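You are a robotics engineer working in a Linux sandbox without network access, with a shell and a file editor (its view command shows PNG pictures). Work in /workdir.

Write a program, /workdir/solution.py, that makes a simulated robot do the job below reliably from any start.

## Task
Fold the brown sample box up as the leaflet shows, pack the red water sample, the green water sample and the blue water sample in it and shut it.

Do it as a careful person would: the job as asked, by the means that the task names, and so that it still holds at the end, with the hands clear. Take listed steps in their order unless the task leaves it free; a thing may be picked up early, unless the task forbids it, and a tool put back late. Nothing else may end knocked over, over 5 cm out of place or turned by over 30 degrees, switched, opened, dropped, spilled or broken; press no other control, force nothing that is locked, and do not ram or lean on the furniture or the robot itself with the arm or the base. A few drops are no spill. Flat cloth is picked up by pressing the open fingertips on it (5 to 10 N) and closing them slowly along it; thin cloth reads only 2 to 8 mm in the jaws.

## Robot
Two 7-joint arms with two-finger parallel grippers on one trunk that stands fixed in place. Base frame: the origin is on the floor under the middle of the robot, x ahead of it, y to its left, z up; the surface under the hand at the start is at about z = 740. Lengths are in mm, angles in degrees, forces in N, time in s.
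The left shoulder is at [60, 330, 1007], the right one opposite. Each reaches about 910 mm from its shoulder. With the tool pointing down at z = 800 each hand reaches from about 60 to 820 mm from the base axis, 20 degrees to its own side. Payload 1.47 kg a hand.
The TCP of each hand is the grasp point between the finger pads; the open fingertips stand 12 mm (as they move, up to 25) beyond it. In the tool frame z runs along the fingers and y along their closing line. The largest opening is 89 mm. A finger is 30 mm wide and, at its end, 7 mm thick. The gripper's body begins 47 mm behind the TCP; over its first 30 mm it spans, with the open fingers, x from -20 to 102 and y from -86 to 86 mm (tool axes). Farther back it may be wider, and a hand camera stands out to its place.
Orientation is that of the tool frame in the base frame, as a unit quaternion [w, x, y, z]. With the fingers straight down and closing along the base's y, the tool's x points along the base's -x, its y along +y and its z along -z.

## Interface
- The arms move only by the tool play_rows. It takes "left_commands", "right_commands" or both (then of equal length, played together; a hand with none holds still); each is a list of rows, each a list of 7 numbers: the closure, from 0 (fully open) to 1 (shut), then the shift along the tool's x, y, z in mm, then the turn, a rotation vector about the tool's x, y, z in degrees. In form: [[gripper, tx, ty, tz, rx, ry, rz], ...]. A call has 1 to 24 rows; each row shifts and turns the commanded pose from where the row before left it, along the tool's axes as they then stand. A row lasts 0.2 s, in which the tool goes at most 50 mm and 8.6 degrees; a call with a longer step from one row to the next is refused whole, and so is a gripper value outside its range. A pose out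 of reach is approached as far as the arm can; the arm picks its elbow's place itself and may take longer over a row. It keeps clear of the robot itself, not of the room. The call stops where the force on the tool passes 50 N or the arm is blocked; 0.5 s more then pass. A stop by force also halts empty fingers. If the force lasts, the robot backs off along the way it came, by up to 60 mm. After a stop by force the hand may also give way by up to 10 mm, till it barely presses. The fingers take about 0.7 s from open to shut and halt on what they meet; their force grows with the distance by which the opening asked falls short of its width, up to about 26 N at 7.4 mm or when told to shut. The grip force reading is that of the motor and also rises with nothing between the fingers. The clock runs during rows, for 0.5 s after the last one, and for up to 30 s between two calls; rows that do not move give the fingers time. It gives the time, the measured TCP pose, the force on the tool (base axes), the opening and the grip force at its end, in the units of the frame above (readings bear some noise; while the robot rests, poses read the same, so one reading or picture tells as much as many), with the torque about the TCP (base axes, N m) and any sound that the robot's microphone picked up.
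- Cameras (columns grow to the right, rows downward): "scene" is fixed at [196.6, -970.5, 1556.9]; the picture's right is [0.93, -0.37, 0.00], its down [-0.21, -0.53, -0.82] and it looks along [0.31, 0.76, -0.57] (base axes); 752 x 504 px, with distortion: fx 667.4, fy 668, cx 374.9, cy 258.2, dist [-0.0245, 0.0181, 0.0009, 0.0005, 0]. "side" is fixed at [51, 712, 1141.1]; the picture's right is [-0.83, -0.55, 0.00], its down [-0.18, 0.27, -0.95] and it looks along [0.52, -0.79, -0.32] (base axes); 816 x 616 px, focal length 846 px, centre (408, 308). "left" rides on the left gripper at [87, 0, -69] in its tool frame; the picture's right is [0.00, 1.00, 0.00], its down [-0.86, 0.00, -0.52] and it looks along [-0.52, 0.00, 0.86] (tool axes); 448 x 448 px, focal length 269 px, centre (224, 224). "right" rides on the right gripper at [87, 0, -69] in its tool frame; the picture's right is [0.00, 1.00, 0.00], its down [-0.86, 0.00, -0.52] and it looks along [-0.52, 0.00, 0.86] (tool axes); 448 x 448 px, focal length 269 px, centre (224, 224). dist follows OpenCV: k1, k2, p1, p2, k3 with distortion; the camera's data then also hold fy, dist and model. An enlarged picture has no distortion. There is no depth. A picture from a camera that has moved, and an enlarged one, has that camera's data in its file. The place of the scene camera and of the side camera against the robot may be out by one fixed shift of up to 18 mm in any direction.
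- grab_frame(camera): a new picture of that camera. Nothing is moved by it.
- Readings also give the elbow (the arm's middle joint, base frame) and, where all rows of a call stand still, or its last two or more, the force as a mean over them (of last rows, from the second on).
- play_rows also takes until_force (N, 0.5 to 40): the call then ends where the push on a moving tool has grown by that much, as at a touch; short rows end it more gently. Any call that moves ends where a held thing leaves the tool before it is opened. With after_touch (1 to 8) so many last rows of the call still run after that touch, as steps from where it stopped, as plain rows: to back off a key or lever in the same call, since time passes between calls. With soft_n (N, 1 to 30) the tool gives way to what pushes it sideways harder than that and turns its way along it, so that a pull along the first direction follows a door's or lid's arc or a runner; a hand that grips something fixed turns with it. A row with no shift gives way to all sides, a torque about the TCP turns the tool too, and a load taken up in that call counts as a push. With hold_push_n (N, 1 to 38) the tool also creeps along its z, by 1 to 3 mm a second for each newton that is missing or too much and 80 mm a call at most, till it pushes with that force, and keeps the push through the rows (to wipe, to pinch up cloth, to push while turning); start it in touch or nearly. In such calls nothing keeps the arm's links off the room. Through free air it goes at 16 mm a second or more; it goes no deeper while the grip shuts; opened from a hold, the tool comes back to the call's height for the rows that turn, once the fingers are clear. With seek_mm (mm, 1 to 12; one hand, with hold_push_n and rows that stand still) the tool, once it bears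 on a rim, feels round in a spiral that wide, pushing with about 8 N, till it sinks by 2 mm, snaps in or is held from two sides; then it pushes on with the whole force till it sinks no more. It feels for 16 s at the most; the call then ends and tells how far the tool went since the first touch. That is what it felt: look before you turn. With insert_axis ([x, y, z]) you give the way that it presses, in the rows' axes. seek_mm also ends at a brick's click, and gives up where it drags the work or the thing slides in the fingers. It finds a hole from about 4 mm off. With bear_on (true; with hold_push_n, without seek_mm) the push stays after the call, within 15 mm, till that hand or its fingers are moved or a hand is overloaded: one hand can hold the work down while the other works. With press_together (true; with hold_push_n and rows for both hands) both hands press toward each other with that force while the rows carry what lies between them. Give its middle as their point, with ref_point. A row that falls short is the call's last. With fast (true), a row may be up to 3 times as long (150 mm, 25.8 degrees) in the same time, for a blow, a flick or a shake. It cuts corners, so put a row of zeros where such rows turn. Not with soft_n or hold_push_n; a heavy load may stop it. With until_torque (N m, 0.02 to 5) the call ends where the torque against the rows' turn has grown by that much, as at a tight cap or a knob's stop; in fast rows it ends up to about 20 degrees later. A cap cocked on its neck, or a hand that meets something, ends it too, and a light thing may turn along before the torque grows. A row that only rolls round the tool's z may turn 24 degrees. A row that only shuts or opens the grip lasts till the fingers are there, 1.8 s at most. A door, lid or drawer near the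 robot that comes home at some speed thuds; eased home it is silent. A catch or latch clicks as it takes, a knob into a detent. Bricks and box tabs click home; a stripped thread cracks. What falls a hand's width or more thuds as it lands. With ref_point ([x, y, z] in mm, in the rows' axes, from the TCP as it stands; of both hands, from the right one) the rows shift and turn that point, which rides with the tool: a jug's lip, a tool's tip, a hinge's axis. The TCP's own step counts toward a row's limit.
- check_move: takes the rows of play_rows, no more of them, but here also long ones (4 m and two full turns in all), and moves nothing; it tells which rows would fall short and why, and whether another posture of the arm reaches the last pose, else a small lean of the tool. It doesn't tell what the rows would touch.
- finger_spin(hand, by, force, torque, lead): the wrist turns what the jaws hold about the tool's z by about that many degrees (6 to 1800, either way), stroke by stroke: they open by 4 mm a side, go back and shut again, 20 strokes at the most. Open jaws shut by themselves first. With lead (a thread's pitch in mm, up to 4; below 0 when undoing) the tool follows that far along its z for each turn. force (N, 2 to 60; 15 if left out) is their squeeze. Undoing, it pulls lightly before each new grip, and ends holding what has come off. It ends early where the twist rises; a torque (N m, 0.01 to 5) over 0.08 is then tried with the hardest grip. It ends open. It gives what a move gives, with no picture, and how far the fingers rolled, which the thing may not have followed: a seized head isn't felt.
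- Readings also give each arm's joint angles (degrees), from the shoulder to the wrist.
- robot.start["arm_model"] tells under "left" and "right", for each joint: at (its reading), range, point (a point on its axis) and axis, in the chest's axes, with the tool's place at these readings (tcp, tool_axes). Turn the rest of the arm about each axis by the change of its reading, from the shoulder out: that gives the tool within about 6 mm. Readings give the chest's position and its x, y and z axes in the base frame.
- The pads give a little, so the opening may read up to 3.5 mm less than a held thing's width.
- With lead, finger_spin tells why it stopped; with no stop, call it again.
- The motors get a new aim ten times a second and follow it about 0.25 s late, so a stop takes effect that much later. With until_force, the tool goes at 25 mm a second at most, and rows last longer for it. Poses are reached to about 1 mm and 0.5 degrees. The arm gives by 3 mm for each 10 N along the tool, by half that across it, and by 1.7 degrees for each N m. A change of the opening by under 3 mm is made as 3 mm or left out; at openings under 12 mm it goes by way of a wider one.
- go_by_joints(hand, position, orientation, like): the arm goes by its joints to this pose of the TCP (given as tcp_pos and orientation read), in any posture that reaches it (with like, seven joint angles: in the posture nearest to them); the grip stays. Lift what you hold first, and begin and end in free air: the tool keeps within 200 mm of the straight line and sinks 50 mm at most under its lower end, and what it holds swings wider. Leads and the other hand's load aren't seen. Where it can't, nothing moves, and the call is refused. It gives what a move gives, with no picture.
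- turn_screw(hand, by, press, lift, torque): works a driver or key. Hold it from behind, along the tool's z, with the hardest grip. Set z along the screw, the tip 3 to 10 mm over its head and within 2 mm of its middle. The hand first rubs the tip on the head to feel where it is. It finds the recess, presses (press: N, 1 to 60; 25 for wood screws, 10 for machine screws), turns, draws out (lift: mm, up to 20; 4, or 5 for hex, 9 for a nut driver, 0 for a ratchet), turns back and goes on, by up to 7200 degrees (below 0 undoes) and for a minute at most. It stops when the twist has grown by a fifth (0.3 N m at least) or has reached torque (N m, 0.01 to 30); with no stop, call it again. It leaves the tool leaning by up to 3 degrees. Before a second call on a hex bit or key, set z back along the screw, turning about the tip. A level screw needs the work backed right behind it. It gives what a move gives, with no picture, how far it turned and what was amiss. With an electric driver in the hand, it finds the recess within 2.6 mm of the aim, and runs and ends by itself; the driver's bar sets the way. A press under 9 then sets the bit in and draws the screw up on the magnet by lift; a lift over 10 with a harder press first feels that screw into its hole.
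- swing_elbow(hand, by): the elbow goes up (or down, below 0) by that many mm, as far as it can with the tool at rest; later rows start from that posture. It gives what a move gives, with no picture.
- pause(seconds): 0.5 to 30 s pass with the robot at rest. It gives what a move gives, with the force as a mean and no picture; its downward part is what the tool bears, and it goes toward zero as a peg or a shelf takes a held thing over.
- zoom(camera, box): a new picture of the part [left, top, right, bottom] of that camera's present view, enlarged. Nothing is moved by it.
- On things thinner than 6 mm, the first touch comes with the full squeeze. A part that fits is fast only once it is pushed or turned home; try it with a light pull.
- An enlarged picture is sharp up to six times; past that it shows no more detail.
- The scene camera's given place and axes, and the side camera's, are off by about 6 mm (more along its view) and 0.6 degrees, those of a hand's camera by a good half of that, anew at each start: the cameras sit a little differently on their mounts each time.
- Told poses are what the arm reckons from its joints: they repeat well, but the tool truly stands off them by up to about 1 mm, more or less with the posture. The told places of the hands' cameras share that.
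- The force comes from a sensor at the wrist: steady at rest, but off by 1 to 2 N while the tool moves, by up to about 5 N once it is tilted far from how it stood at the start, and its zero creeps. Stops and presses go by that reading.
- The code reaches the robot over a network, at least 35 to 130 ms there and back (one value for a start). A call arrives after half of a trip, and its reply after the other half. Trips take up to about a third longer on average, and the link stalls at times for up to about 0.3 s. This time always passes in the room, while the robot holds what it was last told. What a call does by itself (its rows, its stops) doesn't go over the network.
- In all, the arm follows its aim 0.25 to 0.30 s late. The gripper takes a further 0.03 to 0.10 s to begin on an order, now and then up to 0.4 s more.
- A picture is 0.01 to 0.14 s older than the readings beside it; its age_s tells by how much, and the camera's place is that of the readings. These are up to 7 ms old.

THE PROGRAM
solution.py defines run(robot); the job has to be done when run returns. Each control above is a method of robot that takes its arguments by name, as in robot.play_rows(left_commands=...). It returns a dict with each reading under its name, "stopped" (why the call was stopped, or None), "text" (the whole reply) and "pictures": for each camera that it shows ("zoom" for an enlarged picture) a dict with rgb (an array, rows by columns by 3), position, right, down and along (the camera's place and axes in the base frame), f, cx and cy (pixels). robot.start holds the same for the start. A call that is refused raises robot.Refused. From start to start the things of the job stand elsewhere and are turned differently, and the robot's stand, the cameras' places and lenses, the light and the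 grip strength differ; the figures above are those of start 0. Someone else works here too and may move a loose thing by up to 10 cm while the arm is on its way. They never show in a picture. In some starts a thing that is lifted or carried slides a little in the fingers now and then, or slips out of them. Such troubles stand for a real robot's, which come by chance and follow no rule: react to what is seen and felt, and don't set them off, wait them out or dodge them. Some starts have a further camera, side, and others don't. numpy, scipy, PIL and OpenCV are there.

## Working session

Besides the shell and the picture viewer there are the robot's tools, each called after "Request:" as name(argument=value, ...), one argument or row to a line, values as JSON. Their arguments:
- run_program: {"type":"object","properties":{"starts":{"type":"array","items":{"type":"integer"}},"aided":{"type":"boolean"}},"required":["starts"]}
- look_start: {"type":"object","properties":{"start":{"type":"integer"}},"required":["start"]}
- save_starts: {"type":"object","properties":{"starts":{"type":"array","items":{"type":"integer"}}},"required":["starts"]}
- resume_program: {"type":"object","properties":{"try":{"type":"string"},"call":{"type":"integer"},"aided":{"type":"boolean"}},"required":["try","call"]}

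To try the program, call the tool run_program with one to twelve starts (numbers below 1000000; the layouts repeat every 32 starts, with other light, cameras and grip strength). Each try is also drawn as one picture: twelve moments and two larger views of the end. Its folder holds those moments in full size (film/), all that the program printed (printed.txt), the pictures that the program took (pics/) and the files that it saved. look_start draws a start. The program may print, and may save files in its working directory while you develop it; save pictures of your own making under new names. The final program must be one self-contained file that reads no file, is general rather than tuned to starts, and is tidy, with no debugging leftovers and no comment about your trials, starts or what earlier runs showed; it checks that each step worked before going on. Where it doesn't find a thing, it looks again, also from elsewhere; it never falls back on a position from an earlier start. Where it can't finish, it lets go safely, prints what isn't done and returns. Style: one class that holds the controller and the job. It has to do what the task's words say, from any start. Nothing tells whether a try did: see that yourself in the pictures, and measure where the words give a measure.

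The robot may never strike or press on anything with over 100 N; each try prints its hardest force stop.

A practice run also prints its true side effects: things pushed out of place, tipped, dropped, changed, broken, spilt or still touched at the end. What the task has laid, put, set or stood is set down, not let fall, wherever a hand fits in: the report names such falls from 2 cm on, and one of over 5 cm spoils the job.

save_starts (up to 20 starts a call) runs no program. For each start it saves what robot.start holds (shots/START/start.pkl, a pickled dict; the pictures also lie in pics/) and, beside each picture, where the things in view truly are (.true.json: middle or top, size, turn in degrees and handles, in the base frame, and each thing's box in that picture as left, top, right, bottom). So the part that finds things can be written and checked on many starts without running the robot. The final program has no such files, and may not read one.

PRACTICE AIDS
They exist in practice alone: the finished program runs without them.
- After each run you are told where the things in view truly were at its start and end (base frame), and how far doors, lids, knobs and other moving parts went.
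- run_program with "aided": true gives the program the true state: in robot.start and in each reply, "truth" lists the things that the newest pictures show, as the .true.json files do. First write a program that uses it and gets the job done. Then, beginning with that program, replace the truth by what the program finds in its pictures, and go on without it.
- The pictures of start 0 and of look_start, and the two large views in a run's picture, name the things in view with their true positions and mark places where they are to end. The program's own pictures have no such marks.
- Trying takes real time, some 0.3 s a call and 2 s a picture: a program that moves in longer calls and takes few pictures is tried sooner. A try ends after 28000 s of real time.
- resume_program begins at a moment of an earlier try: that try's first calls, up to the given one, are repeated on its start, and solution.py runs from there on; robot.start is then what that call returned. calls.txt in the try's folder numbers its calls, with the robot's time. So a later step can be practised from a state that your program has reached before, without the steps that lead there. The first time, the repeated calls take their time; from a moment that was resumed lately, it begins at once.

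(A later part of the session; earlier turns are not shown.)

```bash
cd /workdir && cat src/30_fold.py src/40_lid.py
```

```text
    # ---- Folding: one hand bears on the blank while the other works. ----

    @staticmethod
    def step(options, holds, force, work, helps=None, held=None):
        """A step: the working hand's options, the poses from which the other hand may bear down with `force`, and
        `work(hand, option's index)`. `helps` lists for each option how the other hand may join in at its end;
        that hand then holds only during the first `held` poses."""
        return SimpleNamespace(options=options, holds=holds, force=force, work=work, helps=helps, held=held)

    def step_for(self, name):
        s = SIDES.get(name.split()[0])
        if name.endswith("side"):
            return self.raise_panel(name, 143.0, 15.0, [self.at(-s * x, 0) for x in (60, 45, 30)])
        if name.endswith("wing"):
            return self.raise_panel(name, 165.0, 8.0, [self.at(-s * x, 186) for x in (60, 45, 30)])
        if name == "flap":
            return self.raise_panel(name, 100.0, 8.0, [self.at(0, y) for y in (128, 140)])
        if name.endswith("ear"):
            return self.fold_ear(name)
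        return {"inner wall": self.crease_inner, "front wall": self.raise_front, "wall top": self.latch_front,
                "back wall": self.raise_lid, "lid": self.shut_lid}[name]()

    @staticmethod
    def tip_pose(point, away, lean, camera):
        """The shut hand, leaning `away`, with the lowest edge of its tip at `point`."""
        corner = (FINGER_HALF if camera % 180 == 0 else FINGER_THICK) * (cos(lean) * away - sin(lean) * UP) * (lean > 0)
        return grip_pose(point - corner, tool_axes(heading(away) + camera, lean * away), 0.0)

    def hold_options(self, points, away, leans=(0, 20, 40), cameras=(0, 90, 180, 270)):
        """Poses of the shut hand just over the given points of the blank, leaning `away` more or less."""
        return [[self.tip_pose(point + (CARD + 4.0) * UP, away, lean, camera)]
                for point, lean, camera in itertools.product(points, leans, cameras)]

    # A lane is the upright plane in which a hand works: (point under the crease, way out to the edge, hand's axes).

    @staticmethod
    def lanes(crease, out):
        """The hand may have its camera to either side."""
        return [(crease, out, tool_axes(heading(out) + camera)) for camera in (90, 270)]

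    @staticmethod
    def pad_pose(lane, u, z, lean=6.0, opening=70.0):
        """The open hand, leaning outwards, with the lower end of its outer pad at (u, z)."""
        crease, out, axes = lane
        tilt = turn(np.cross(UP, lean * out))
        low = (FINGER_HALF - 3.0) * abs(axes[2, 0]) * (tilt @ UP)
        return grip_pose(crease + u * out + z * UP + low, tilt @ axes, opening, out)

    def push_pose(self, lane, lengths, angles, lean, opening, inset=10.0):
        """The outer pad behind a row of panels at the given angles, its tip `inset` short of the free edge."""
        def along(angle):
            return vec(cos(angle), sin(angle))

        slopes = np.cumsum(angles)
        face = max(slopes[-1], 90.0 - lean)
        edge = CARD / 2 * (along(90) + along(slopes[-1] - 90)) + sum(n * along(a) for n, a in zip(lengths, slopes))
        normal = along(face - 90)
        clear = -min(normal @ (across * along(-lean) + up * along(90 - lean)) for across, up in ((0, 1.4), (2, 0), (7, 0)))
        snug = np.interp(slopes[-1], [40, 70], [2.0, 0.0]) * along(slopes[-1])
        return self.pad_pose(lane, *(edge - snug - inset * along(face) + clear * normal), lean, opening)

    @staticmethod
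    def stages(table, steps):
        """Values between the rows of a table, changing by at most `steps` at a time."""
        table = np.array(table, float)
        rows = [table[0]]
        for a, b in zip(table, table[1:]):
            rows += list(np.linspace(a, b, int(np.ceil(np.max(np.abs(b - a) / steps))) + 1)[1:])
        return rows

    def catch_edge(self, hand, lane, reach, clear=7.0, angle=45.0, grip=12.0):
        """Lifts a flat panel by the pad's friction on its edge; returns the lane, corrected by what was felt."""
        crease, out, axes = lane
        for _ in range(3):
            self.move(hand, [self.pad_pose(lane, reach + clear, 5)])
            if not self.touch(hand, -9 * UP, 2.0):
                raise Trouble("there is no table beside the edge of the card")
            floor = self.pose(hand)[0][2] - self.pad_pose(lane, 0, 0)[0][2]
            floor += 0.8 if floor < -0.7 else -0.4
            free, depth = self.force(hand), 4.5
            for _ in range(5):
                self.move(hand, [self.pad_pose(lane, reach - depth, floor)], 3.0)
                push = (self.force(hand) - free) @ out
                if push > BITE - 2.0:
                    break
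                depth += 0.7 * (BITE - push)
            edge = (self.pose(hand)[0] - self.pad_pose(lane, 0, 0)[0]) @ out
            give = np.clip((edge - reach + depth) / max(push, 1.0), 0.5, 1.0)
            lifted = []
            for a in np.arange(5.0, angle + 1, 5.0):
                load = turn(vec(0, 0, a)) @ vec(np.interp(a, [0, 15], [BITE, grip]), -np.interp(a, [0, 10, 40], [0, 2.5, 4]), 0)
                lifted.append(self.pad_pose(lane, edge - reach * (1 - cos(a)) - give * load[0],
                                            floor + reach * sin(a) - GIVE_ALONG * load[1]))
            self.stroke(hand, lifted)
            if (self.force(hand) - free) @ out > 1.8:
                return crease + (edge - reach + 1.6) * out + floor * UP, out, axes
            self.move(hand, [self.pad_pose(lane, reach + clear + 3, reach * sin(angle) + 4)], 12.0)
        raise Trouble("the edge of the card cannot be lifted")

    def push_panel(self, hand, lane, reach, track):
        """Lets a lifted edge go, brings the pad down outside it and in behind it, and pushes it along the track."""
        point, axes, opening = track[0]
        self.move(hand, [self.pad_pose(lane, reach + 10, max(0.8 * reach, self.aim[hand][0][2] - self.pad_pose(lane, 0, -3)[0][2]))], 12.0)
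        self.move(hand, [(point + 14 * lane[1] + 12 * UP, axes, opening), (point + 10 * lane[1], axes, opening)], 9.0)
        self.move(hand, track[:1], 4.0)
        self.stroke(hand, track[1:])

    def raise_panel(self, name, angle, dwell, hold_points):
        """Takes a side, a wing or the flap by its edge and holds it bent over to `angle`, since card springs back."""
        _, crease, out, outline = PANELS[name]
        reach, start = max((np.array(outline) - crease) @ out), self.angles.get(name, 0.0)
        lanes = self.lanes(self.at(*crease), self.way(*out))

        def bend(lane):
            table = [(np.degrees(np.arcsin(12.5 / reach)), 15, 70), (50, 18, 60), (100, 18, 30), (angle, 10 if angle < 150 else 4, 30)]
            rows = [row for row in self.stages(table, [8, 6, 10]) if row[0] > min(start, 90) - 25]
            return [self.push_pose(lane, [reach], row[:1], *row[1:]) for row in rows]

        def work(hand, index):
            lane = lanes[index] if start > 20 else self.catch_edge(hand, lanes[index], reach)
            track = bend(lane)
            self.push_panel(hand, lane, reach, track)
            self.wait(dwell)
            self.move(hand, track[:-11:-2], 15.0)

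        options = [[self.pad_pose(lane, reach + 7, 60 if start > 20 else 5), self.pad_pose(lane, reach + 14, 14), *bend(lane)[::-7]]
                   for lane in lanes]
        aways = [turn(aside * UP) @ -self.way(*out) for aside in ((0,) if self.has_side_up() else (0, -70, 70))]
        return self.step(options, [hold for away in aways for hold in self.hold_options(hold_points, away)], HOLD, work)

    def fold_ear(self, name, angle=170.0):
        """Sweeps an ear round its crease until it nearly lies on the side."""
        side, end, _ = name.split()
        s, t = SIDES[side], 1 if end == "back" else -1
        slope, tip = 1 / np.tan(np.radians(self.angles[side + " side"])), 10.0
        inward, onward = self.way(-s, 0), self.way(0, t)
        frames = [tool_axes(self.yaw + camera) for camera in (0, 180)]

        def pose(psi, axes, clear=0.0):
            hinge = self.at(s * (HALF_X + (tip - CARD / 2) * slope + clear), t * EAR_HINGE, tip)
            along, normal = cos(psi) * onward + sin(psi) * inward, sin(psi) * onward - cos(psi) * inward
            corner = sum(size * axis * np.tanh(8 * axis @ normal) for size, axis in ((FINGER_HALF, axes[:, 0]), (7.0, axes[:, 1])))
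            return grip_pose(hinge + np.interp(psi, [0, 120, 160], [30, 30, 38]) * along + CARD / 2 * normal + corner, axes, 0.0)

        def work(hand, index):
            self.move(hand, [pose(psi, frames[index]) for psi in np.linspace(0, angle, 14)], 9.0)
            self.move(hand, [pose(psi, frames[index]) for psi in np.linspace(angle, 70, 6)], 15.0)

        options = [[pose(0, axes, 16 + 35 * slope), pose(90, axes), pose(angle, axes)] for axes in frames]
        holds = self.hold_options([self.at(0, y) for y in (140, 180, 220)], self.way(0, 1))
        if t > 0:
            holds += self.hold_options([self.at(0, -35)], self.way(0, -1))
        return self.step(options, holds, 15.0, work)

    def crease_inner(self):
        """Creases the inner wall alone. The pad slides down on its edge, which keeps the wall top flat on the table."""
        out, reach = self.way(0, -1), 42.0
        lanes = self.lanes(self.at(0, -116.5), out)

        def bend(lane):
            table = [(62, 0, 70, 9), (80, -8, 70, 15), (100, -10, 60, 18), (135, -10, 50, 20)]
            return [self.push_pose(lane, [reach], row[:1], *row[1:]) for row in self.stages(table, [6, 4, 10, 3])]

        def work(hand, index):
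            lane = self.catch_edge(hand, lanes[index], reach, grip=14.0)
            track = bend(lane)
            self.stroke(hand, track)
            self.wait(6.0)
            self.move(hand, [self.pad_pose(lane, 5, 24, -8, 60), self.pad_pose(lane, 28, 36, 0)], 12.0)

        options = [[self.pad_pose(lane, reach + 7, 5), *bend(lane)[::-6]] for lane in lanes]
        return self.step(options, self.hold_options([self.at(0, y) for y in (35, 50)], -out), HOLD, work)

    def raise_front(self):
        """Takes the front wall by the creased corner and raises it."""
        out, reach = self.way(0, -1), 51.0
        lanes = self.lanes(self.at(0, -HALF_Y), out)

        def bend(lane):
            return [self.push_pose(lane, [reach], row[:1], *row[1:]) for row in self.stages([(15, 15, 70), (50, 20, 80), (96, 22, 80)], 8.0)]

        def work(hand, index):
            lane = self.catch_edge(hand, lanes[index], reach, clear=24.0)
            track = bend(lane)
            self.push_panel(hand, lane, reach, track)
            self.wait(4.0)
            self.move(hand, track[:2:-2], 15.0)
            self.move(hand, [self.shifted(hand, 15 * out + 25 * UP)], 25.0)

        options = [[self.pad_pose(lane, reach + 24, 5), *bend(lane)[::-5]] for lane in lanes]
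        return self.step(options, self.hold_options([self.at(0, y) for y in (35, 50)], -out), HOLD, work)

    def latch_front(self):
        """Pinches the inner wall against the front wall; the other hand then presses the tabs into their slots."""
        out = self.way(0, -1)
        plans = list(itertools.product(self.lanes(self.at(0, -HALF_Y), out), (-45, 45)))

        def pinch(lane, x):
            table = [(40, 22, 20, FULL_OPEN), (20, 26, 28, FULL_OPEN), (1.5, 38, 32, FULL_OPEN), (1.5, 38, 32, 54),
                     (1.5, 28, 28, 47), (1.5, 16, 24, 40), (1.5, 13, 15, 30), (1.5, 12, 6, 17), (1.5, 12, 0, 4)]
            lane = (lane[0] + self.way(x, 0), out, turn(-20.0 * np.sign(x) * out) @ lane[2])
            track = [self.pad_pose(lane, *row) for row in self.stages(table, [6, 4, 5, 7])]
            return [(track[0][0] + 15 * out + 65 * UP, *track[0][1:]), *track]

        def presses(x):
            return [[self.tip_pose(self.at(-1.2 * x, -62.5, 56), self.way(-np.sign(x) * sin(aside), cos(aside)), lean, camera)]
                    for aside, lean, camera in itertools.product((50, 90), (20, 35, 50), (0, 90, 180, 270))]

        def work(hand, index):
            track = pinch(*plans[index])
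            self.move(hand, track[1:2], 20.0)
            self.stroke(hand, track[2:] + track[-1:] * 2)
            presser = HANDS[hand == "left"]
            margins = vec(*self.beside(presser, helps[index], hand, self.pose(hand)))
            if margins.max() < -3:
                raise Trouble("there is no room for the second hand")
            press = helps[index][np.argmax(margins - self.efforts(presser, helps[index]))][0]
            self.travel({presser: press}, 65.0)
            self.move(presser, [press], 10.0)
            self.touch(presser, -14 * UP, 3.0)
            clicks = 0
            for _ in range(7):
                room = SEAT - self.force(presser)[2]
                if clicks > 1 or room < 2:
                    break
                self.move(presser, [self.shifted(presser, -min(3.5, GIVE_ALONG * room) * UP)], 2.0)
                clicks += self.heard("click")
            self.stroke(hand, [self.pose(hand)[:2] + (24.0,)])
            self.move(presser, [self.shifted(presser, 20 * UP)], 10.0)

        options = [[track[0], *track[::-9][::-1]] for track in (pinch(*plan) for plan in plans)]
        helps = [presses(x) for _, x in plans]
        return self.step(options, self.hold_options([self.at(0, y) for y in (35, 50)], -out), HOLD, work, helps)

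    # ---- The lid. The holding hand bears on the middle sample. ----

    def lid_holds(self):
        return self.hold_options([self.at(0, -12, SAMPLE)], self.way(0, -1), (50,), (0,))

    def raise_lid(self):
        """Lifts the lid by a wing, then pushes it over so that it stays upright."""
        out = self.way(0, 1)
        rising = self.stages([(8, 3), (30, 9), (90, 12), (90, 45)], 6.0)
        plans = list(itertools.product(SIDES, (0, 180)))

        def lift(side, camera):
            track = []
            for back, lid in np.linspace((0, 0), (45, 14), 13):
                point = self.folded(f"{side} wing", SIDES[side] * (LID_HALF + 13), 190, {"back wall": back, "lid": lid})
                track.append(grip_pose(point, tool_axes(self.yaw + 90 + camera, (25 - back - lid) * out), 0.0))
            return track

        def push(camera, back, lid, inset=18.0):
            slope = back + lid
            lean = np.interp(slope, [70, 110], [20, 35])
            face = max(slope, 90 - lean)
            corner = self.folded("lid", 0, FLAP_HINGE, {"back wall": back, "lid": lid})
            point = corner + (2.0 * sin(face) - inset * cos(face)) * out - (CARD / 2 * cos(face) + inset * sin(face)) * UP
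            return grip_pose(point + FINGER_HALF * (cos(lean) * out - sin(lean) * UP), tool_axes(self.yaw + 90 + camera, lean * out), 0.0)

        def work(hand, index):
            track = lift(*plans[index])
            self.set_opening(hand, 0.0)
            self.stroke(hand, track[1:])
            self.move(hand, track[:4:-1])
            self.set_opening(hand, 36.0)
            self.move(hand, [self.shifted(hand, 55 * UP)], 15.0)
            track = [push(plans[index][1], *row) for row in rising]
            point, axes, opening = track[0]
            self.move(hand, [(point + 45 * out + 90 * UP, axes, opening), (point + 40 * out, axes, opening)], 20.0)
            self.move(hand, track[:1], 6.0)
            self.stroke(hand, track[1:])
            self.wait(8.0)
            self.move(hand, track[:-14:-2], 20.0)
            self.move(hand, [self.shifted(hand, 30 * out + 30 * UP)])

        options = []
        for plan in plans:
            track, (point, axes, opening) = lift(*plan), push(plan[1], *rising[0])
            options.append([track[0][:2] + (36.0,), *track[4::4], (point + 40 * out, axes, opening),
                            *(push(plan[1], *row) for row in rising[::-4])])
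        return self.step(options, self.lid_holds(), 14.0, work)

    def clamp_pose(self, camera, back, lid, opening=85.0):
        """The open hand behind the lid: its inner fingertip presses the lid, its outer pad ends behind the back wall."""
        out, slope = self.way(0, 1), back + lid
        hinge = self.folded("lid", 0, LID_HINGE, {"back wall": back})
        along, normal = cos(slope) * out + sin(slope) * UP, sin(slope) * out - cos(slope) * UP
        lean = min(np.interp(slope, [90, 130], [34, 30]), np.degrees(np.arcsin(min(1.0, (14 + 80 * sin(max(slope, 90))) / opening))))
        across = cos(lean) * out - sin(lean) * UP
        clear = CARD / 2 + max(0.0, FINGER_THICK * across @ normal)
        reach = np.interp(slope, [90, 150], [100, 80])
        if slope > 150:
            reach = min(84.0, (self.at(0, HALF_Y + 1.0) - hinge - clear * normal - opening * across) @ out / cos(slope))
        point = hinge + reach * along + clear * normal
        return grip_pose(point, tool_axes(self.yaw + 90 + camera, lean * out), opening, -out)

    def tuck_pose(self, lid, flap, beyond, lean=8.0):
        """The shut hand in front of the lid, the inner edge of its tip on the flap's outer face or `beyond` it."""
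        out, face = self.way(0, 1), 91.0 + lid + flap
        point = self.folded("flap", 0, FLAP_HINGE + 22.0, {"back wall": 91.0, "lid": lid, "flap": flap})
        point = point + (CARD / 2 - beyond) * (sin(face) * out - cos(face) * UP)
        return grip_pose(point - FINGER_HALF * (cos(lean) * out + sin(lean) * UP), tool_axes(self.yaw - 90, -lean * out), 0.0)

    def shut_lid(self):
        """One hand brings the lid down while the other bends the flap in behind the front wall, where it wedges."""
        out, cameras = self.way(0, 1), (90, 270)
        upright, lowered = self.stages([(50, 25), (90, 25), (91, 38)], 5.0), self.stages([(91, 38), (91, 68)], 5.0)
        ready = self.tuck_pose(68, 50, -10)

        def entry(pose, shift):
            return pose[0] + shift * out, *pose[1:]

        def work(hand, index):
            camera, other = cameras[index], HANDS[hand == "left"]
            self.move(hand, [self.clamp_pose(camera, *row) for row in upright], 15.0)
            retreat = [self.tip_pose(self.at(0, y, z), -out, lean, 0) for y, z, lean in ((-15, 40, 50), (-45, 56, 42), (-95, 62, 24))]
            self.move(other, retreat + [entry(ready, -40)], 25.0)
            self.bearing.discard(other)
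            if not self.settle([other]):
                self.move(other, [entry(ready, -40)])
            self.stroke(hand, [self.clamp_pose(camera, *row) for row in lowered[1:]])
            self.move(other, [ready], 15.0)
            self.stroke(other, [self.tuck_pose(68, flap, beyond) for flap, beyond in np.linspace((52, 0), (102, TUCK), 12)])
            for lid, flap in np.linspace((68, 102), (75.5, 97), 4)[1:]:
                if self.play({hand: [self.clamp_pose(camera, 91, lid)], other: [self.tuck_pose(lid, flap, TUCK)]}):
                    raise Trouble("the flap does not go in")
            self.move(other, [self.shifted(other, -15 * out + 3 * UP)], 4.0)
            self.move(other, [self.shifted(other, -30 * out + 40 * UP)], 15.0)
            self.stroke(hand, [self.clamp_pose(camera, 91, lid) for lid in np.linspace(79, 92, 8)])
            self.wait(3.0)
            self.move(hand, [self.shifted(hand, 5 * out + 8 * UP), self.shifted(hand, 10 * out + 70 * UP)], 8.0)

        options = [[entry(self.clamp_pose(camera, *upright[0]), 35),
                    *(self.clamp_pose(camera, *row) for row in ((70, 25), (91, 38), (91, 92), (91, 55), (91, 68)))]
                   for camera in cameras]
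        tucks = [[entry(ready, -40), self.tuck_pose(68, 102, TUCK)]]
        return self.step(options, self.lid_holds(), 14.0, work, [tucks] * 2, held=3)
```

```bash
cd /workdir && cat src/50_samples.py src/60_place.py src/70_job.py src/90_run.py
```

```text
    # ---- The samples. ----

    def loose_samples(self):
        return [colour for colour in SLOTS if colour not in self.packed]

    def sample_balls(self, colours):
        return np.array([(*(self.samples[colour][0] + k * level(self.samples[colour][1])[:2]), self.table + SAMPLE / 2, 16.0)
                         for colour in colours for k in (-23, 0, 23)]).reshape(-1, 4)

    def holding(self, grip, centre, angle, floor=0.0, opening=None):
        """The pose in which the hand has a lying sample in the given grip: (camera's heading from its axis, lean)."""
        camera, lean = grip
        width = SAMPLE_LENGTH if camera % 180 else SAMPLE
        axes = tool_axes(angle + camera, -lean * level(angle + camera))
        depth = (SAMPLE / 2 - max(9.0, 5 + FINGER_HALF * sin(lean))) / cos(lean)
        point = grip_pose(vec(*centre, self.table + floor + SAMPLE / 2) + depth * axes[:, 2], axes, width)[0]
        return point, axes, width if opening is None else min(width + opening, FULL_OPEN)

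    def choose_carry(self, colour, places, cameras):
        """The best hand, grip and jaw opening to take a sample to one of the places (centre, heading, floor), or None."""
        obstacles = np.vstack([self.box_balls(), self.sample_balls(set(SLOTS) - {colour})])
        for gap, margin in ((24.0, 2.5), (12.0, 2.5), (8.0, 6.0)):
            plans = list(itertools.product(itertools.product(cameras, (0, 20, 35)), range(len(places))))
            options = [[self.holding(grip, *self.samples[colour], opening=gap), self.holding(grip, *places[k])]
                       for grip, k in plans]
            choice = self.choose_one(options, [obstacles - (0, 0, 0, margin)],
                                     [0.15 * lean + 4 * (camera % 180 > 0) + 0.2 * k for (camera, lean), k in plans])
            if choice:
                grip, k = plans[choice.index]
                return choice.hand, grip, gap, places[k]
        return None

    def carry(self, colour, places, cameras=(0, 180)):
        """Takes a sample, after a close look at it, and sets it down on one of the places; tells whether it arrived."""
        for _ in range(4):
            plan = self.choose_carry(colour, places, cameras)
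            if plan is None:
                return False
            hand, grip, gap, place = plan
            other = HANDS[hand == "left"]
            centre, angle = self.samples[colour]
            self.travel({hand: self.holding(grip, centre, angle, opening=30.0), other: self.rest_pose(other)}, self.headroom() + 15)
            sighting = self.sight_sample(self.view(hand), colour)
            if sighting is None:
                self.find_samples([colour])
                continue
            self.samples[colour] = vec(*sighting[1]), angle + wrap(2 * (sighting[2] - angle)) / 2
            if np.linalg.norm(self.samples[colour][0] - centre) < 12 and abs(self.samples[colour][1] - angle) < 15:
                break
        else:
            raise Trouble(f"the {colour} sample cannot be seen from close by")
        pick, put = self.holding(grip, *self.samples[colour], opening=gap), self.holding(grip, *place, opening=-8.0)
        self.move(hand, [self.raised(pick, self.headroom())])
        self.move(hand, [pick], 15.0)
        self.set_opening(hand, put[2])
        if self.pose(hand)[2] < put[2] + 3:
            raise Trouble(f"the {colour} sample is not between the fingers")
        self.carrier = hand
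        self.travel({hand: put}, self.headroom() - 8, gentle=True)
        if self.pose(hand)[2] < put[2] + 3:
            raise Trouble(f"the {colour} sample slipped out")
        self.samples[colour] = vec(*place[0]), place[1]
        if not self.touch(hand, put[0] - self.aim[hand][0] + 12 * UP, 6.0, 10.0):
            self.touch(hand, -16 * UP, 3.0)
        self.set_opening(hand, put[2] + 15)
        self.carrier = None
        self.lift_off([hand])
        return True

    def park(self, colour, path):
        """Lays a sample aside: on free table, within easy reach, and clear of the box on its path and of the work on it."""
        with self.supposing(path[-1], dict.fromkeys(PANELS, 0.0)):
            elbow_room = [self.at(x, y)[:2] for x in (-165, 165) for y in (-50, 220)] + [self.at(0, y)[:2] for y in (-200, 320)]
            keep_out = cv2.convexHull(np.float32([*self.outline(), *elbow_room]))[:, 0]
        spots = MAP[::8, ::8].reshape(-1, 2)
        others = distance.cdist(spots, [self.samples[other][0] for other in SLOTS if other != colour]).min(1)
        reach = distance.cdist(spots, [(60, 330), (60, -330)]).min(1)
        room = np.min([self.on_table(spots) - 45, self.off_leaflet(np.column_stack([spots, np.full(len(spots), self.table)])) - 70,
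                       outside(keep_out, spots) - 45, outside(self.swept(path), spots) - 55, others - 90,
                       660 - reach, reach - 260, spots[:, 0] - 230], 0)
        way = np.linalg.norm(spots - self.samples[colour][0], axis=1)
        order = [k for k in np.argsort(0.03 * way - np.minimum(room, 20)) if room[k] > -15]
        for batch in (order[:2], order[2:40:8]):
            places = [(spots[k], angle, 0.0) for k in batch for angle in (0, 90, 180, 270)]
            if places and self.carry(colour, places, (0, 90, 180, 270)):
                return
        raise Trouble(f"the {colour} sample cannot be laid aside")

    def in_slot(self, colour):
        offset = vec(*(self.samples[colour][0] - self.centre), 0)
        return (abs(offset @ self.way(1, 0) - SLOTS[colour]) < 9 and abs(offset @ self.way(0, 1) - 4) < 20
                and abs(cos(self.samples[colour][1] - self.yaw)) < sin(15))

    def pack(self, colour):
        """Lays a sample into its place in the box, lengthwise from front to back."""
        def places():
            return [(self.at(SLOTS[colour], 4)[:2], self.yaw + end, CARD) for end in (90, -90)]

        if not self.carry(colour, places()):
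            self.park(colour, [None])
            if not self.carry(colour, places()):
                raise Trouble(f"the {colour} sample cannot be brought to the box")

    # ---- Where the box should stand, so that both hands can work on it. ----

    def ease(self, index, place=None):
        """The margin with which the hands could do a step of those to do, with the box at `place`."""
        with self.supposing(place, {panel: angle for name in self.todo[:index] for panel, angle in FOLDS[name].items()}):
            choice = self.choose_pair(self.step_for(self.todo[index]))
        return choice.margin if choice else 0.0

    def steps_doable(self, place, margin, first=0):
        return next((k for k in range(first, len(self.todo)) if self.ease(k, place) <= margin), len(self.todo))

    def standing_room(self, place):
        """How far the box's floor lies within the table's edges, and its outline before the leaflet."""
        with self.supposing(place):
            floor = [self.at(x, y) for x in (-HALF_X, HALF_X) for y in (-HALF_Y, HALF_Y)]
            outline = self.outline()
        return vec(self.on_table(floor).min(), self.off_leaflet(np.column_stack([outline, np.full(len(outline), self.table)])).min())

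    def swept(self, path):
        """The convex polygon that the box covers on its way along the path."""
        corners = []
        for place in path:
            with self.supposing(place):
                corners.append(self.outline())
        return cv2.convexHull(np.vstack(corners))[:, 0]

    def in_the_way(self, path):
        """The samples on the table that the box would meet on the path."""
        loose = self.loose_samples()
        gaps = np.full(3 * len(loose), np.inf)
        for place in path[1:]:
            gaps = np.minimum(gaps, outside(self.swept([place]), self.sample_balls(loose)[:, :2]))
        now = outside(self.outline(), self.sample_balls(loose)[:, :2])
        return [colour for colour, near in zip(loose, (gaps < np.minimum(now - 2, 20)).reshape(-1, 3)) if near.any()]

    def drag_tracks(self, path):
        """The ways in which a hand can have the box by a standing side all along the path."""
        tracks = []
        for (side, s), camera in itertools.product(SIDES.items(), (90, 270)):
            angle = self.angles.get(f"{side} side", 0.0)
            if angle > 60:
                track = []
                for place in path:
                    with self.supposing(place):
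                        track.append(grip_pose(self.folded(f"{side} side", s * (HALF_X + 15), 0), tool_axes(self.yaw + camera), 0.0))
                tracks.append([track[0][:2] + (22 + 90 * max(cos(angle), 0),), *track])
        return tracks

    def drag_path(self, goal):
        """A path on which the box can be slid to the goal: turning first, meanwhile or last; or None."""
        start = vec(*self.centre, self.yaw)
        goal = vec(*goal[:2], self.yaw + wrap(goal[2] - self.yaw))
        least, paths = np.minimum(self.standing_room(start) - 3, 10), []
        for corner in ((start + goal) / 2, vec(*goal[:2], start[2]), vec(*start[:2], goal[2])):
            path = self.stages([start, corner, goal], [12, 12, 4])
            if all((self.standing_room(place) > least).all() for place in path[::2]):
                paths.append((len(self.in_the_way(path[::-3][::-1])), len(paths), path))
        for _, _, path in sorted(paths):
            if self.choose_one(self.drag_tracks([path[0], *path[::-5][::-1]])):
                return path
        return None

    def better_place(self):
        """The path to a place at which more of the next steps can be done than here, as many as possible; or None."""
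        ranked = []
        for place in itertools.product(range(380, 621, 30), range(-210, 151, 30), range(-180, 180, 30)):
            swing = abs(wrap(place[2] - self.yaw))
            if swing < 135 and (self.standing_room(place) > (15, 20)).all():
                crowd = len(self.in_the_way([None, place]))
                ranked.append((np.linalg.norm(place[:2] - self.centre) / 60 + swing / 30 + 2 * crowd, place))
        best, most, hard = None, self.steps_doable(None, 2.0), []
        for _, place in sorted(ranked):
            if most == len(self.todo):
                break
            failed = next((k for k in dict.fromkeys([*hard, *range(most, -1, -1)]) if self.ease(k, place) <= 5.0), None)
            if failed is not None:
                hard = [failed] + [k for k in hard if k != failed][:2]
            elif path := self.drag_path(place):
                best, most = path, self.steps_doable(place, 5.0, most + 1)
        return best

    def drag(self, path):
        """Clears the way, takes the box by a standing side and slides it along the path."""
        for colour in self.in_the_way(path):
            self.park(colour, path)
        tracks = self.drag_tracks(path)
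        choice = self.choose_one(tracks)
        if choice is None:
            raise Trouble("no hand can slide the box")
        hand, other, before = choice.hand, HANDS[choice.hand == "left"], vec(*self.centre, self.yaw)
        self.travel({hand: tracks[choice.index][0], other: self.rest_pose(other)})
        self.confirm_box([hand])
        track = self.drag_tracks(path + np.linspace(vec(*self.centre, self.yaw) - before, 0, len(path)))[choice.index]
        self.move(hand, track[:1], 15.0)
        self.set_opening(hand, 0.0)
        self.stroke(hand, track[2:])
        self.set_opening(hand, track[0][2])
        self.centre, self.yaw = path[-1][:2], path[-1][2]
        self.lift_off([hand])

    # ---- Finding things, and the job itself. ----

    def look(self, viewpoint, spot=None, height=300.0):
        """Both hands' views of a spot (the middle of the box, unless given) from high above."""
        ahead, aside, spin = VIEWPOINTS[viewpoint % len(VIEWPOINTS)]
        x, y = np.clip(self.outline().mean(0) if spot is None else spot, (400, -130), (560, 130))
        self.travel({hand: (vec(x + ahead, y - s * aside, self.table + height + 15), tool_axes(-s * spin), FULL_OPEN)
                     for hand, s in SIDES.items()})
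        self.raise_elbows()
        return [self.view(hand) for hand in HANDS]

    def note_samples(self, views, colours):
        """Notes where the views show these samples; returns those that they don't show."""
        missing = []
        for colour in colours:
            sightings = [s for s in (self.sight_sample(view, colour) for view in views) if s]
            if sightings:
                latest = [s for s in sightings if np.linalg.norm(vec(*s[1]) - sightings[-1][1]) < 25]
                self.samples[colour] = np.median([s[1] for s in latest], 0), min(latest)[2]
            else:
                missing.append(colour)
        return missing

    def find_samples(self, colours):
        """Looks from one place after another until the samples are found."""
        spots = [self.samples[colours[0]][0]] * 3 if colours[0] in self.samples else []
        for viewpoint, spot in enumerate(spots + [(560, 130), (560, -130), (400, 130), (400, -130)] * 2):
            colours = self.note_samples(self.look(viewpoint, spot), colours)
            if not colours:
                return
        raise Trouble(f"the {colours[0]} sample cannot be found")

    def survey(self):
        """Finds the blank, the samples, the table's edges and the leaflet."""
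        views = [self.view(hand, self.robot.start["pictures"][hand]) for hand in HANDS]
        for spot in ((500, -30), (540, 60), (460, -100)):
            for viewpoint in (1, 2, 0):
                views += self.look(viewpoint, spot, 320.0)
            self.table, self.mounts = TABLE, {hand: np.zeros(6) for hand in HANDS}
            self.search_box(views, range(0, 360, 4))
            if self.fit_box(views, calibrate=True) > 0.7:
                break
            views = []
        else:
            raise Trouble("the blank cannot be found")
        missing = self.note_samples(views, list(SLOTS))
        edges = [self.edge_cells(view) for view in views]
        self.find_table(edges)
        self.find_leaflet(edges)
        if missing:
            self.find_samples(missing)

    def confirm_box(self, hands):
        """A close look from where the hands hover: corrects the box's place, which must be about the expected one."""
        before = self.centre, self.yaw
        if self.fit_box([self.view(hand) for hand in hands]) < 0.5:
            self.centre, self.yaw = before
            self.check_box(())

    def check_box(self, loose):
        """Looks at the whole box, and measures its place and the angles of the `loose` creases."""
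        views = self.look(0)
        self.fit_box(views, loose)
        self.note_samples(views, self.loose_samples())

    def make_way(self):
        """Slides the box to where more of the next steps can be done, if there is such a place."""
        path = self.has_side_up() and self.better_place()
        if path:
            self.drag(path)
            self.check_box(())

    def fold(self, name):
        """One try at the next step."""
        if self.ease(0) <= 2.0:
            self.make_way()
        step = self.step_for(name)
        choice = self.choose_pair(step)
        if choice is None:
            raise Trouble(f"the hands cannot both reach the {name}")
        for colour in self.loose_samples():
            if gap_between(choice.balls, self.sample_balls([colour])) < 6:
                self.park(colour, [None])
        self.travel({choice.worker: step.options[choice.index][0], choice.holder: step.holds[choice.hold][0]})
        self.confirm_box(HANDS)
        step = self.step_for(name)
        hold = step.holds[choice.hold][0]
        self.move(choice.holder, [hold], 30.0)
        self.bear_down(choice.holder, step.force)
        self.centre = self.centre + 0.5 * (self.pose(choice.holder)[0] - hold[0])[:2]
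        step = self.step_for(name)
        self.move(choice.worker, step.options[choice.index][:1], 30.0)
        step.work(choice.worker, choice.index)
        self.angles.update(FOLDS[name])
        self.lift_off(HANDS)

    def is_folded(self, name):
        self.check_box(tuple(FOLDS[name]))
        return all(self.angles[panel] > angle - 14 for panel, angle in FOLDS[name].items())

    def let_go(self):
        """Sets down what is carried, opens what is shut on something and lifts both hands clear."""
        for hand in HANDS:
            self.resync(hand)
            if hand == self.carrier and self.pose(hand)[2] > self.aim[hand][2] + 3:
                self.touch(hand, (self.table + 10 - self.aim[hand][0][2]) * UP, 3.0, 4.0)
            if hand not in self.bearing and self.reading[hand + "_gripper_force"] > 8:
                self.set_opening(hand, min(self.pose(hand)[2] + 14, FULL_OPEN))
        self.carrier = None
        for hand in sorted(HANDS, key=self.bearing.__contains__):
            self.lift_off([hand])

    def insist(self, what, attempt, done):
        """Tries until a look shows that it is done."""
        for _ in range(4):
            try:
                attempt()
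            except (Trouble, self.robot.Refused) as trouble:
                print(f"While trying to {what}: {trouble}.")
                self.let_go()
            if done():
                return
        raise Trouble(f"could not {what}")

    def do_job(self):
        self.survey()
        if self.ease(1) > self.ease(0):
            self.todo[:2] = self.todo[1::-1]
        self.go_on()

    def go_on(self):
        while self.todo:
            name = self.todo[0]
            if len(self.todo) == len(FOLDS) - 1 or name == "back wall":
                self.insist("slide the box", self.make_way, lambda: True)
            for colour in self.loose_samples() if name == "back wall" else ():
                self.insist(f"pack the {colour} sample", lambda: self.pack(colour), lambda: self.is_packed(colour))
                self.packed.add(colour)
            self.insist(f"fold the {name}", lambda: self.fold(name), lambda: self.is_folded(name))
            self.todo.pop(0)

    def is_packed(self, colour):
        self.check_box(())
        return self.in_slot(colour)

    def run(self):
        try:
            self.do_job()
            print("The box is folded, packed and shut.")
        except (Trouble, self.robot.Refused) as trouble:
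            print(f"Not done: {trouble}.")
        try:
            self.let_go()
            self.travel({hand: self.rest_pose(hand) for hand in HANDS})
        except (Trouble, self.robot.Refused) as trouble:
            print(f"The hands stay where they are: {trouble}.")


def run(robot):
    BoxPacker(robot).run()
```

```bash
cd /workdir && cat dev/devsub.py exp/front.py build.py dev/offline.py last.sh
```

```text
import pickle, time, traceback
np.set_printoptions(precision=1, suppress=True, linewidth=200)
SHORT = {'left side':'Ls','right side':'Rs','left front ear':'Lf','right front ear':'Rf','left back ear':'Lb','right back ear':'Rb','front wall':'A','wall top':'B','inner wall':'C','back wall':'D','lid':'L','left wing':'Lw','right wing':'Rw','flap':'F'}
PIV = {'right side':(81.5,0),'left side':(-81.5,0),'front wall':(0,-66.5),'back wall':(0,66.5)}
STATE = ("table", "borders", "leaflet", "mounts", "centre", "yaw", "angles", "samples", "packed", "todo", "model", "chest")


class Proxy:
    def __init__(self, robot, dev):
        self._r, self._d = robot, dev
        self.start, self.Refused = robot.start, robot.Refused

    def __getattr__(self, name):
        f = getattr(self._r, name)
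        def call(**k):
            r = f(**k)
            self._d.calls += 1
            self._d.note(r)
            return r
        return call


class Dev(BoxPacker):
    guided = False

    def __init__(self, robot, resume=None):
        self.calls, self.th, self.fresh, self.shots, self.states, self.tag, self.quiet = 0, {}, set(), [], {}, "", False
        self.file = open("log.txt", "w")
        proxy = Proxy(robot, self)
        self.note(robot.start)
        if resume:
            self.calls, state = resume
            proxy.start = {**proxy.pause(seconds=0.5), "arm_model": state["model"]}
        super().__init__(proxy)
        if resume:
            self.__dict__.update(state)
            for h in HANDS:
                w = self.aim[h][2]
                self.aim[h] = self.aim[h][:2] + (0.0 if w < 2 else FULL_OPEN if w > 87 else w,)

    def log(self, *a):
        print(f"[{self.calls} {self.reading['time_s']:.0f}s]", *a, file=self.file, flush=True)

    def note(self, r):
        t = r.get("truth")
        if t:
            t = t.get("things", []) if isinstance(t, dict) else t
            names = [x["name"].replace("brown sample box", "").replace("lid wing", "wing").replace("lid flap", "flap").replace(" water sample", "").strip() or "box" for x in t]
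            self.th.update(zip(names, t))
            self.fresh |= set(names)

    def true_place(self):
        if "box" not in self.fresh:
            return None
        A, B = [(0, 0)], [self.th["box"]["centre"][:2]]
        for k, p in PIV.items():
            if k in self.fresh:
                A.append(p); B.append(self.th[k]["pivot"][:2])
        a, b = np.array(A) @ [1, 1j], np.array(B) @ [1, 1j]
        r = np.exp(1j * np.radians(self.th["box"]["yaw"]))
        if len(A) > 3:
            r = np.sum((b - b.mean()) * np.conj(a - a.mean())); r /= abs(r)
        c = b.mean() - r * a.mean()
        return vec(c.real, c.imag), float(np.degrees(np.angle(r)))

    def true_angles(self):
        return {k: self.th[k]["now"] for k in SHORT if k in self.th}

    def state(self):
        return pickle.loads(pickle.dumps({k: getattr(self, k) for k in STATE}))

    def save(self):
        self.states[self.calls] = self.state()
        pickle.dump((self.shots, self.states), open("dev.pkl", "wb"))

    def view(self, hand, picture=None):
        if hand == "left" or self.calls != getattr(self, "last_view", -1):
            self.fresh = set()
        v = super().view(hand, picture)
        self.last_view = self.calls
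        st = self.state(); st.pop("model")
        self.shots.append(dict(call=self.calls, hand=hand, tag=self.tag, state=st, fresh=set(self.fresh), truth=dict(self.th), place=self.true_place(),
                               reading={k: x for k, x in self.reading.items() if k not in ("pictures", "text", "truth", "arm_model")}))
        return v

    def compare(self, what, loose=()):
        place = self.true_place()
        text = f"{what} at {self.centre} {self.yaw:.1f} " + " ".join(f"{SHORT[k]}={self.angles[k]:.0f}" for k in loose)
        if place:
            e, a = self.centre - place[0], wrap(self.yaw - place[1])
            bad = np.linalg.norm(e) > 4 or abs(a) > 1.6
            text += f" err {e} {a:.1f} {'VISION-OFF' if bad else ''} true " + " ".join(f"{SHORT[k]}={x:.0f}" for k, x in self.true_angles().items() if abs(x) > 1.5)
            if self.guided:
                if bad:
                    self.centre, self.yaw = place
                if what == "check":
                    self.angles.update(self.true_angles())
        self.log("##", text)

    def survey(self):
        self.tag = "survey"
        super().survey()
        self.compare("survey")
        self.log("## table", round(self.table, 1), [(round(heading(n)), round(l)) for n, l in self.borders], "leaflet", self.leaflet and (round(heading(self.leaflet[0])), round(self.leaflet[1])), self.samples)

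    def fit_box(self, *a, **k):
        r = super().fit_box(*a, **k)
        self.log("agreement", round(r, 2))
        return r

    def confirm_box(self, hands):
        self.tag = "hover " + self.todo[0]
        super().confirm_box(hands)
        self.compare("hover")

    def check_box(self, loose):
        self.tag = "check " + ",".join(loose)
        r = super().check_box(loose)
        self.compare("check", loose)
        return r

    def insist(self, what, attempt, done):
        self.save()
        self.log("#### ", what)
        def tried():
            try:
                attempt()
            except (Trouble, self.robot.Refused) as e:
                self.log("## TROUBLE", e)
                raise
        super().insist(what, tried, done)

    def choose_pair(self, step):
        c = super().choose_pair(step)
        self.last_choice = c
        return c

    def bear_down(self, hand, force):
        c = self.last_choice
        self.log("## pair", round(c.margin), c.worker, c.index, c.holder, c.hold)
        super().bear_down(hand, force)

    def drag(self, path):
        self.log("## drag", path[0], "->", path[-1], self.in_the_way(path))
        super().drag(path)

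    def carry(self, colour, places, *a):
        self.tag = "carry " + colour
        self.log("## carry", colour, self.samples[colour], "->", places[0][:2])
        r = super().carry(colour, places, *a)
        self.log("## carried", r, self.samples[colour])
        return r

    def choose_carry(self, *a):
        r = super().choose_carry(*a)
        self.log("## grip", r and r[:3])
        return r

    def st(self, hand, tag=""):
        p, R = self.pose(hand), np.array([self.way(1, 0), self.way(0, 1), UP])
        tip = p[0] + p[1][:, 2] * tip_reach(p[2])
        self.log(tag, hand[0], "tip", R @ (tip - self.at(0, 0)), "e", R @ (p[0] - self.aim[hand][0]), "F", R @ self.force(hand), "w", round(p[2], 1), round(self.aim[hand][2], 1), "g", self.reading[hand + "_gripper_force"])

    def play(self, tracks, **o):
        stop = super().play(tracks, **o)
        for hand in tracks:
            self.st(hand, f"{len(tracks[hand]):2d}")
        for l in self.reading["text"].split("\n"):
            if "short" in l:
                self.log("## SHORT", l[:200])
        if stop and "as much as was asked" not in stop:
            self.log("## STOP", stop[:120])
        for l in self.reading["text"].split("\n"):
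            if l.startswith("heard"):
                self.log("## SOUND", l)
        return stop

    def peek(self, hand, tag=""):
        self.robot.grab_frame(camera=hand)
        self.log("## peek", tag, " ".join(f"{SHORT[k]}={x:.0f}" for k, x in self.true_angles().items() if abs(x) > 1.5 and SHORT[k] in self.watch))

    watch, chunk = (), 99

    def stroke(self, hand, track):
        if not (self.watch and self.todo and self.todo[0] in self.watched):
            return super().stroke(hand, track)
        for k in range(0, len(track), self.chunk):
            super().stroke(hand, track[k:k + self.chunk])
            if np.abs(self.force(hand)).max() > 1.5:
                self.peek(hand)

    def raise_elbows(self):
        before = [vec(*self.reading[h + "_elbow"]) for h in HANDS]
        super().raise_elbows()
        self.log("elbows", *[(b.round(), (self.reading[h + "_elbow"] - b).round(), round(np.linalg.norm(self.inverse(h, [self.pose(h)])[1][0, 3] - self.reading[h + "_elbow"]))) for h, b in zip(HANDS, before)])

    def run(self):
        try:
            super().run()
        except Exception:
            self.log("## CRASH", traceback.format_exc())
            print("CRASH")
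        self.save()
        self.log("## END", self.todo)
Dev.watch, Dev.chunk, Dev.watched = ("A", "B", "C"), 4, ("inner wall", "front wall", "wall top")
def _job(self):
    self.survey()
    self.todo = ["inner wall", "front wall"]
    self.go_on()
Dev.do_job = _job
#!/usr/bin/env python3
"""build.py            -> final program
build.py dev [guided] [RUN CALL] [extra.py] -> dev program (resuming from the state saved in RUN at CALL)"""
import sys,glob,pickle,os
parts=[open(p).read() for p in sorted(glob.glob('/workdir/src/[0-8]*.py'))]
a=sys.argv[1:]
if a:
    parts.append(open('/workdir/dev/devsub.py').read())
    resume='None'
    runs=[x for x in a if x.startswith('runs/')]
    if runs:
        call=int(a[a.index(runs[0])+1]); states=pickle.load(open(f'/workdir/{runs[0]}/dev.pkl','rb'))[1]
        k=max(c for c in states if c<=call); print('state of call',k,states[k]['todo'][:1])
        resume=f'({call}, pickle.loads({pickle.dumps(states[k])!r}))'
    parts.append(f'''

Dev.guided = {'guided' in a}
RESUME = {resume}
if RESUME:
    Dev.do_job = Dev.go_on


def run(robot):
    Dev(robot, RESUME).run()
''')
    parts+=['\n\n'+open(x).read() for x in a if x.endswith('.py')]
else:
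    parts.append(open('/workdir/src/90_run.py').read())
open(os.environ.get('OUT','/workdir/solution.py'),'w').write(''.join(parts))
compile(''.join(parts),'solution.py','exec')
import pickle,sys,types,glob,numpy as np
sys.path.insert(0,'/workdir')
def load():
    m=types.ModuleType('sol'); src=''.join(open(p).read() for p in sorted(glob.glob('/workdir/src/[0-8]*.py')))
    open('/tmp/sol.py','w').write(src)
    exec(compile(src,'/tmp/sol.py','exec'),m.__dict__); return m
class Fake:
    def __init__(s,n): s.start=pickle.load(open(f'/workdir/shots/{n%32}/start.pkl','rb'))
def make(S,n=3,centre=(422,-26),yaw=-91):
    d=S.BoxPacker(Fake(n)); d.centre=np.array(centre,float); d.yaw=yaw
    return d
#!/bin/bash
# montage of the pictures of the last run
d=$(ls -d runs/* | sort | tail -1); echo $d
python3 dev/mont.py ${1:-3} ${2:-600} $(ls $d/pics/*.png | grep -v /000_ | grep "${3:-.}" | tail -${4:-12})
```

Request:
run_program(
  starts=[7,12],
  aided=true,
)

```text
start 7: the program ran to its end; ended at 100 s after 90 calls; force stops 0; side effects: none; picture: runs/051_start7/film.png
truly, at the start (base frame, mm): brown sample box middle [523.0, -67.0, 741.0], turned -142.0 degrees; red water sample middle [402.0, -214.0, 754.0], turned -57.0 degrees; brown sample box inside top [524.0, -69.0, 743.0], turned -142.0 degrees; green water sample middle [558.0, -336.0, 754.0], turned 154.0 degrees; blue water sample middle [753.0, 150.0, 754.0], turned 128.0 degrees; brown sample box inner wall middle [438.0, 41.0, 741.0], turned to 0.0 degrees (shut 90.0, open 0.0); brown sample box wall top middle [453.0, 21.0, 741.0], turned to -0.0 degrees (shut 90.0, open 0.0); brown sample box left front ear middle [548.0, 67.0, 741.0], turned to -0.0 degrees (shut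 90.0, open 0.0); brown sample box front wall middle [468.0, 2.0, 741.0], turned to -0.0 degrees (shut 90.0, open 0.0); brown sample box right back ear middle [496.0, -200.0, 741.0], turned to 0.0 degrees (shut 90.0, open 0.0); brown sample box right lid wing middle [558.0, -262.0, 741.0], turned to 0.0 degrees (shut 90.0, open 0.0); brown sample box right front ear middle [386.0, -60.0, 741.0], turned to -0.0 degrees (shut 90.0, open 0.0); brown sample box right side middle [442.0, -131.0, 741.0], turned to 0.0 degrees (shut 90.0, open 0.0); brown sample box left side middle [604.0, -4.0, 741.0], turned to 0.0 degrees (shut 90.0, open 0.0); brown sample box back wall middle [578.0, -137.0, 741.0], turned to -0.0 degrees (shut 90.0, open 0.0); brown sample box lid middle [629.0, -202.0, 741.0], turned to -0.0 degrees (shut 90.0, open 0.0)
truly, at the end (base frame, mm): brown sample box middle [529.0, -69.0, 742.0], turned -141.0 degrees; red water sample middle [402.0, -214.0, 754.0], turned -57.0 degrees; brown sample box inside top [530.0, -70.0, 743.0], turned -141.0 degrees; green water sample middle [558.0, -336.0, 754.0], turned 154.0 degrees; blue water sample middle [753.0, 150.0, 754.0], turned 128.0 degrees; brown sample box right back ear middle [504.0, -202.0, 742.0], turned to 0.2 degrees (shut 90.0, open 0.0); brown sample box right lid wing middle [566.0, -263.0, 742.0], turned to 0.0 degrees (shut 90.0, open 0.0); brown sample box right side middle [449.0, -134.0, 742.0], turned to 0.2 degrees (shut 90.0, open 0.0); brown sample box right front ear middle [393.0, -63.0, 742.0], turned to -0.0 degrees (shut 90.0, open 0.0)
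truly, parts that move: brown sample box inner wall turns from 90 (shut) to 0 (open) degrees: 0 at the start, 0 to 108.9 on the way, 63 at the end; brown sample box wall top turns from 90 (shut) to 0 (open) degrees: -0 at the start, -0 to 21.3 on the way, 9 at the end; brown sample box left front ear turns from 90 (shut) to 0 (open) degrees: -0 at the start, -0 to -0 on the way, -0 at the end; brown sample box front wall turns from 90 (shut) to 0 (open) degrees: -0 at the start, -0.3 to 91.2 on the way, 50.3 at the end; brown sample box right back ear turns from 90 (shut) to 0 (open) degrees: 0 at the start, 0 to 0.2 on the way, 0.2 at the end; brown sample box right lid wing turns from 90 (shut) to 0 (open) degrees: 0 at the start, 0 to 0 on the way, 0 at the end; brown sample box right front ear turns from 90 (shut) to 0 (open) degrees: -0 at the start, -0 to -0 on the way, -0 at the end; brown sample box right side turns from 90 (shut) to 0 (open) degrees: 0 at the start, 0 to 0.2 on the way, 0.2 at the end
The box is folded, packed and shut.

start 12: the program ran to its end; ended at 100 s after 88 calls; force stops 0; side effects: none; picture: runs/051_start12/film.png
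truly, at the start (base frame, mm): brown sample box middle [543.0, 27.0, 741.0], turned -161.0 degrees; red water sample middle [411.0, -145.0, 754.0], turned -16.0 degrees; brown sample box inside top [543.0, 26.0, 743.0], turned -161.0 degrees; green water sample middle [459.0, -259.0, 754.0], turned 128.0 degrees; blue water sample middle [768.0, 43.0, 754.0], turned -104.0 degrees; brown sample box inner wall middle [497.0, 157.0, 741.0], turned to 0.0 degrees (shut 90.0, open 0.0); brown sample box wall top middle [505.0, 134.0, 741.0], turned to -0.0 degrees (shut 90.0, open 0.0); brown sample box right front ear middle [416.0, 79.0, 741.0], turned to -0.0 degrees (shut 90.0, open 0.0); brown sample box front wall middle [514.0, 111.0, 741.0], turned to -0.0 degrees (shut 90.0, open 0.0); brown sample box right lid wing middle [512.0, -167.0, 741.0], turned to 0.0 degrees (shut 90.0, open 0.0); brown sample box lid flap middle [625.0, -208.0, 741.0], turned to 0.0 degrees (shut 90.0, open 0.0); brown sample box right side middle [445.0, -7.0, 741.0], turned to 0.0 degrees (shut 90.0, open 0.0); brown sample box lid middle [599.0, -134.0, 741.0], turned to -0.0 degrees (shut 90.0, open 0.0); brown sample box left front ear middle [610.0, 147.0, 741.0], turned to -0.0 degrees (shut 90.0, open 0.0); brown sample box right back ear middle [474.0, -89.0, 741.0], turned to 0.0 degrees (shut 90.0, open 0.0); brown sample box left side middle [640.0, 61.0, 741.0], turned to 0.0 degrees (shut 90.0, open 0.0)
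truly, at the end (base frame, mm): brown sample box middle [548.0, 28.0, 741.0], turned -161.0 degrees; red water sample middle [411.0, -145.0, 754.0], turned -16.0 degrees; brown sample box inside top [548.0, 26.0, 743.0], turned -161.0 degrees; green water sample middle [459.0, -259.0, 754.0], turned 128.0 degrees; blue water sample middle [768.0, 43.0, 754.0], turned -104.0 degrees; brown sample box right lid wing middle [518.0, -167.0, 742.0], turned to -0.0 degrees (shut 90.0, open 0.0); brown sample box inner wall middle [521.0, 106.0, 798.0], turned to 69.0 degrees (shut 90.0, open 0.0); brown sample box wall top middle [517.0, 117.0, 779.0], turned to 7.2 degrees (shut 90.0, open 0.0); brown sample box right front ear middle [421.0, 79.0, 742.0], turned to 0.0 degrees (shut 90.0, open 0.0)
truly, parts that move: brown sample box inner wall turns from 90 (shut) to 0 (open) degrees: 0 at the start, 0 to 118.6 on the way, 69 at the end; brown sample box wall top turns from 90 (shut) to 0 (open) degrees: -0 at the start, -0 to 20.3 on the way, 7.2 at the end; brown sample box right front ear turns from 90 (shut) to 0 (open) degrees: -0 at the start, -0 to -0 on the way, 0 at the end; brown sample box front wall turns from 90 (shut) to 0 (open) degrees: -0 at the start, -0.3 to 95.5 on the way, 52.9 at the end; brown sample box right lid wing turns from 90 (shut) to 0 (open) degrees: 0 at the start, 0 to 0 on the way, -0 at the end; brown sample box lid flap turns from 90 (shut) to 0 (open) degrees: 0 at the start, 0 to 0 on the way, 0 at the end; brown sample box right side turns from 90 (shut) to 0 (open) degrees: 0 at the start, 0 to 0.2 on the way, 0.2 at the end; brown sample box lid turns from 90 (shut) to 0 (open) degrees: -0 at the start, -0.3 to -0 on the way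, -0.1 at the end
The box is folded, packed and shut.
```

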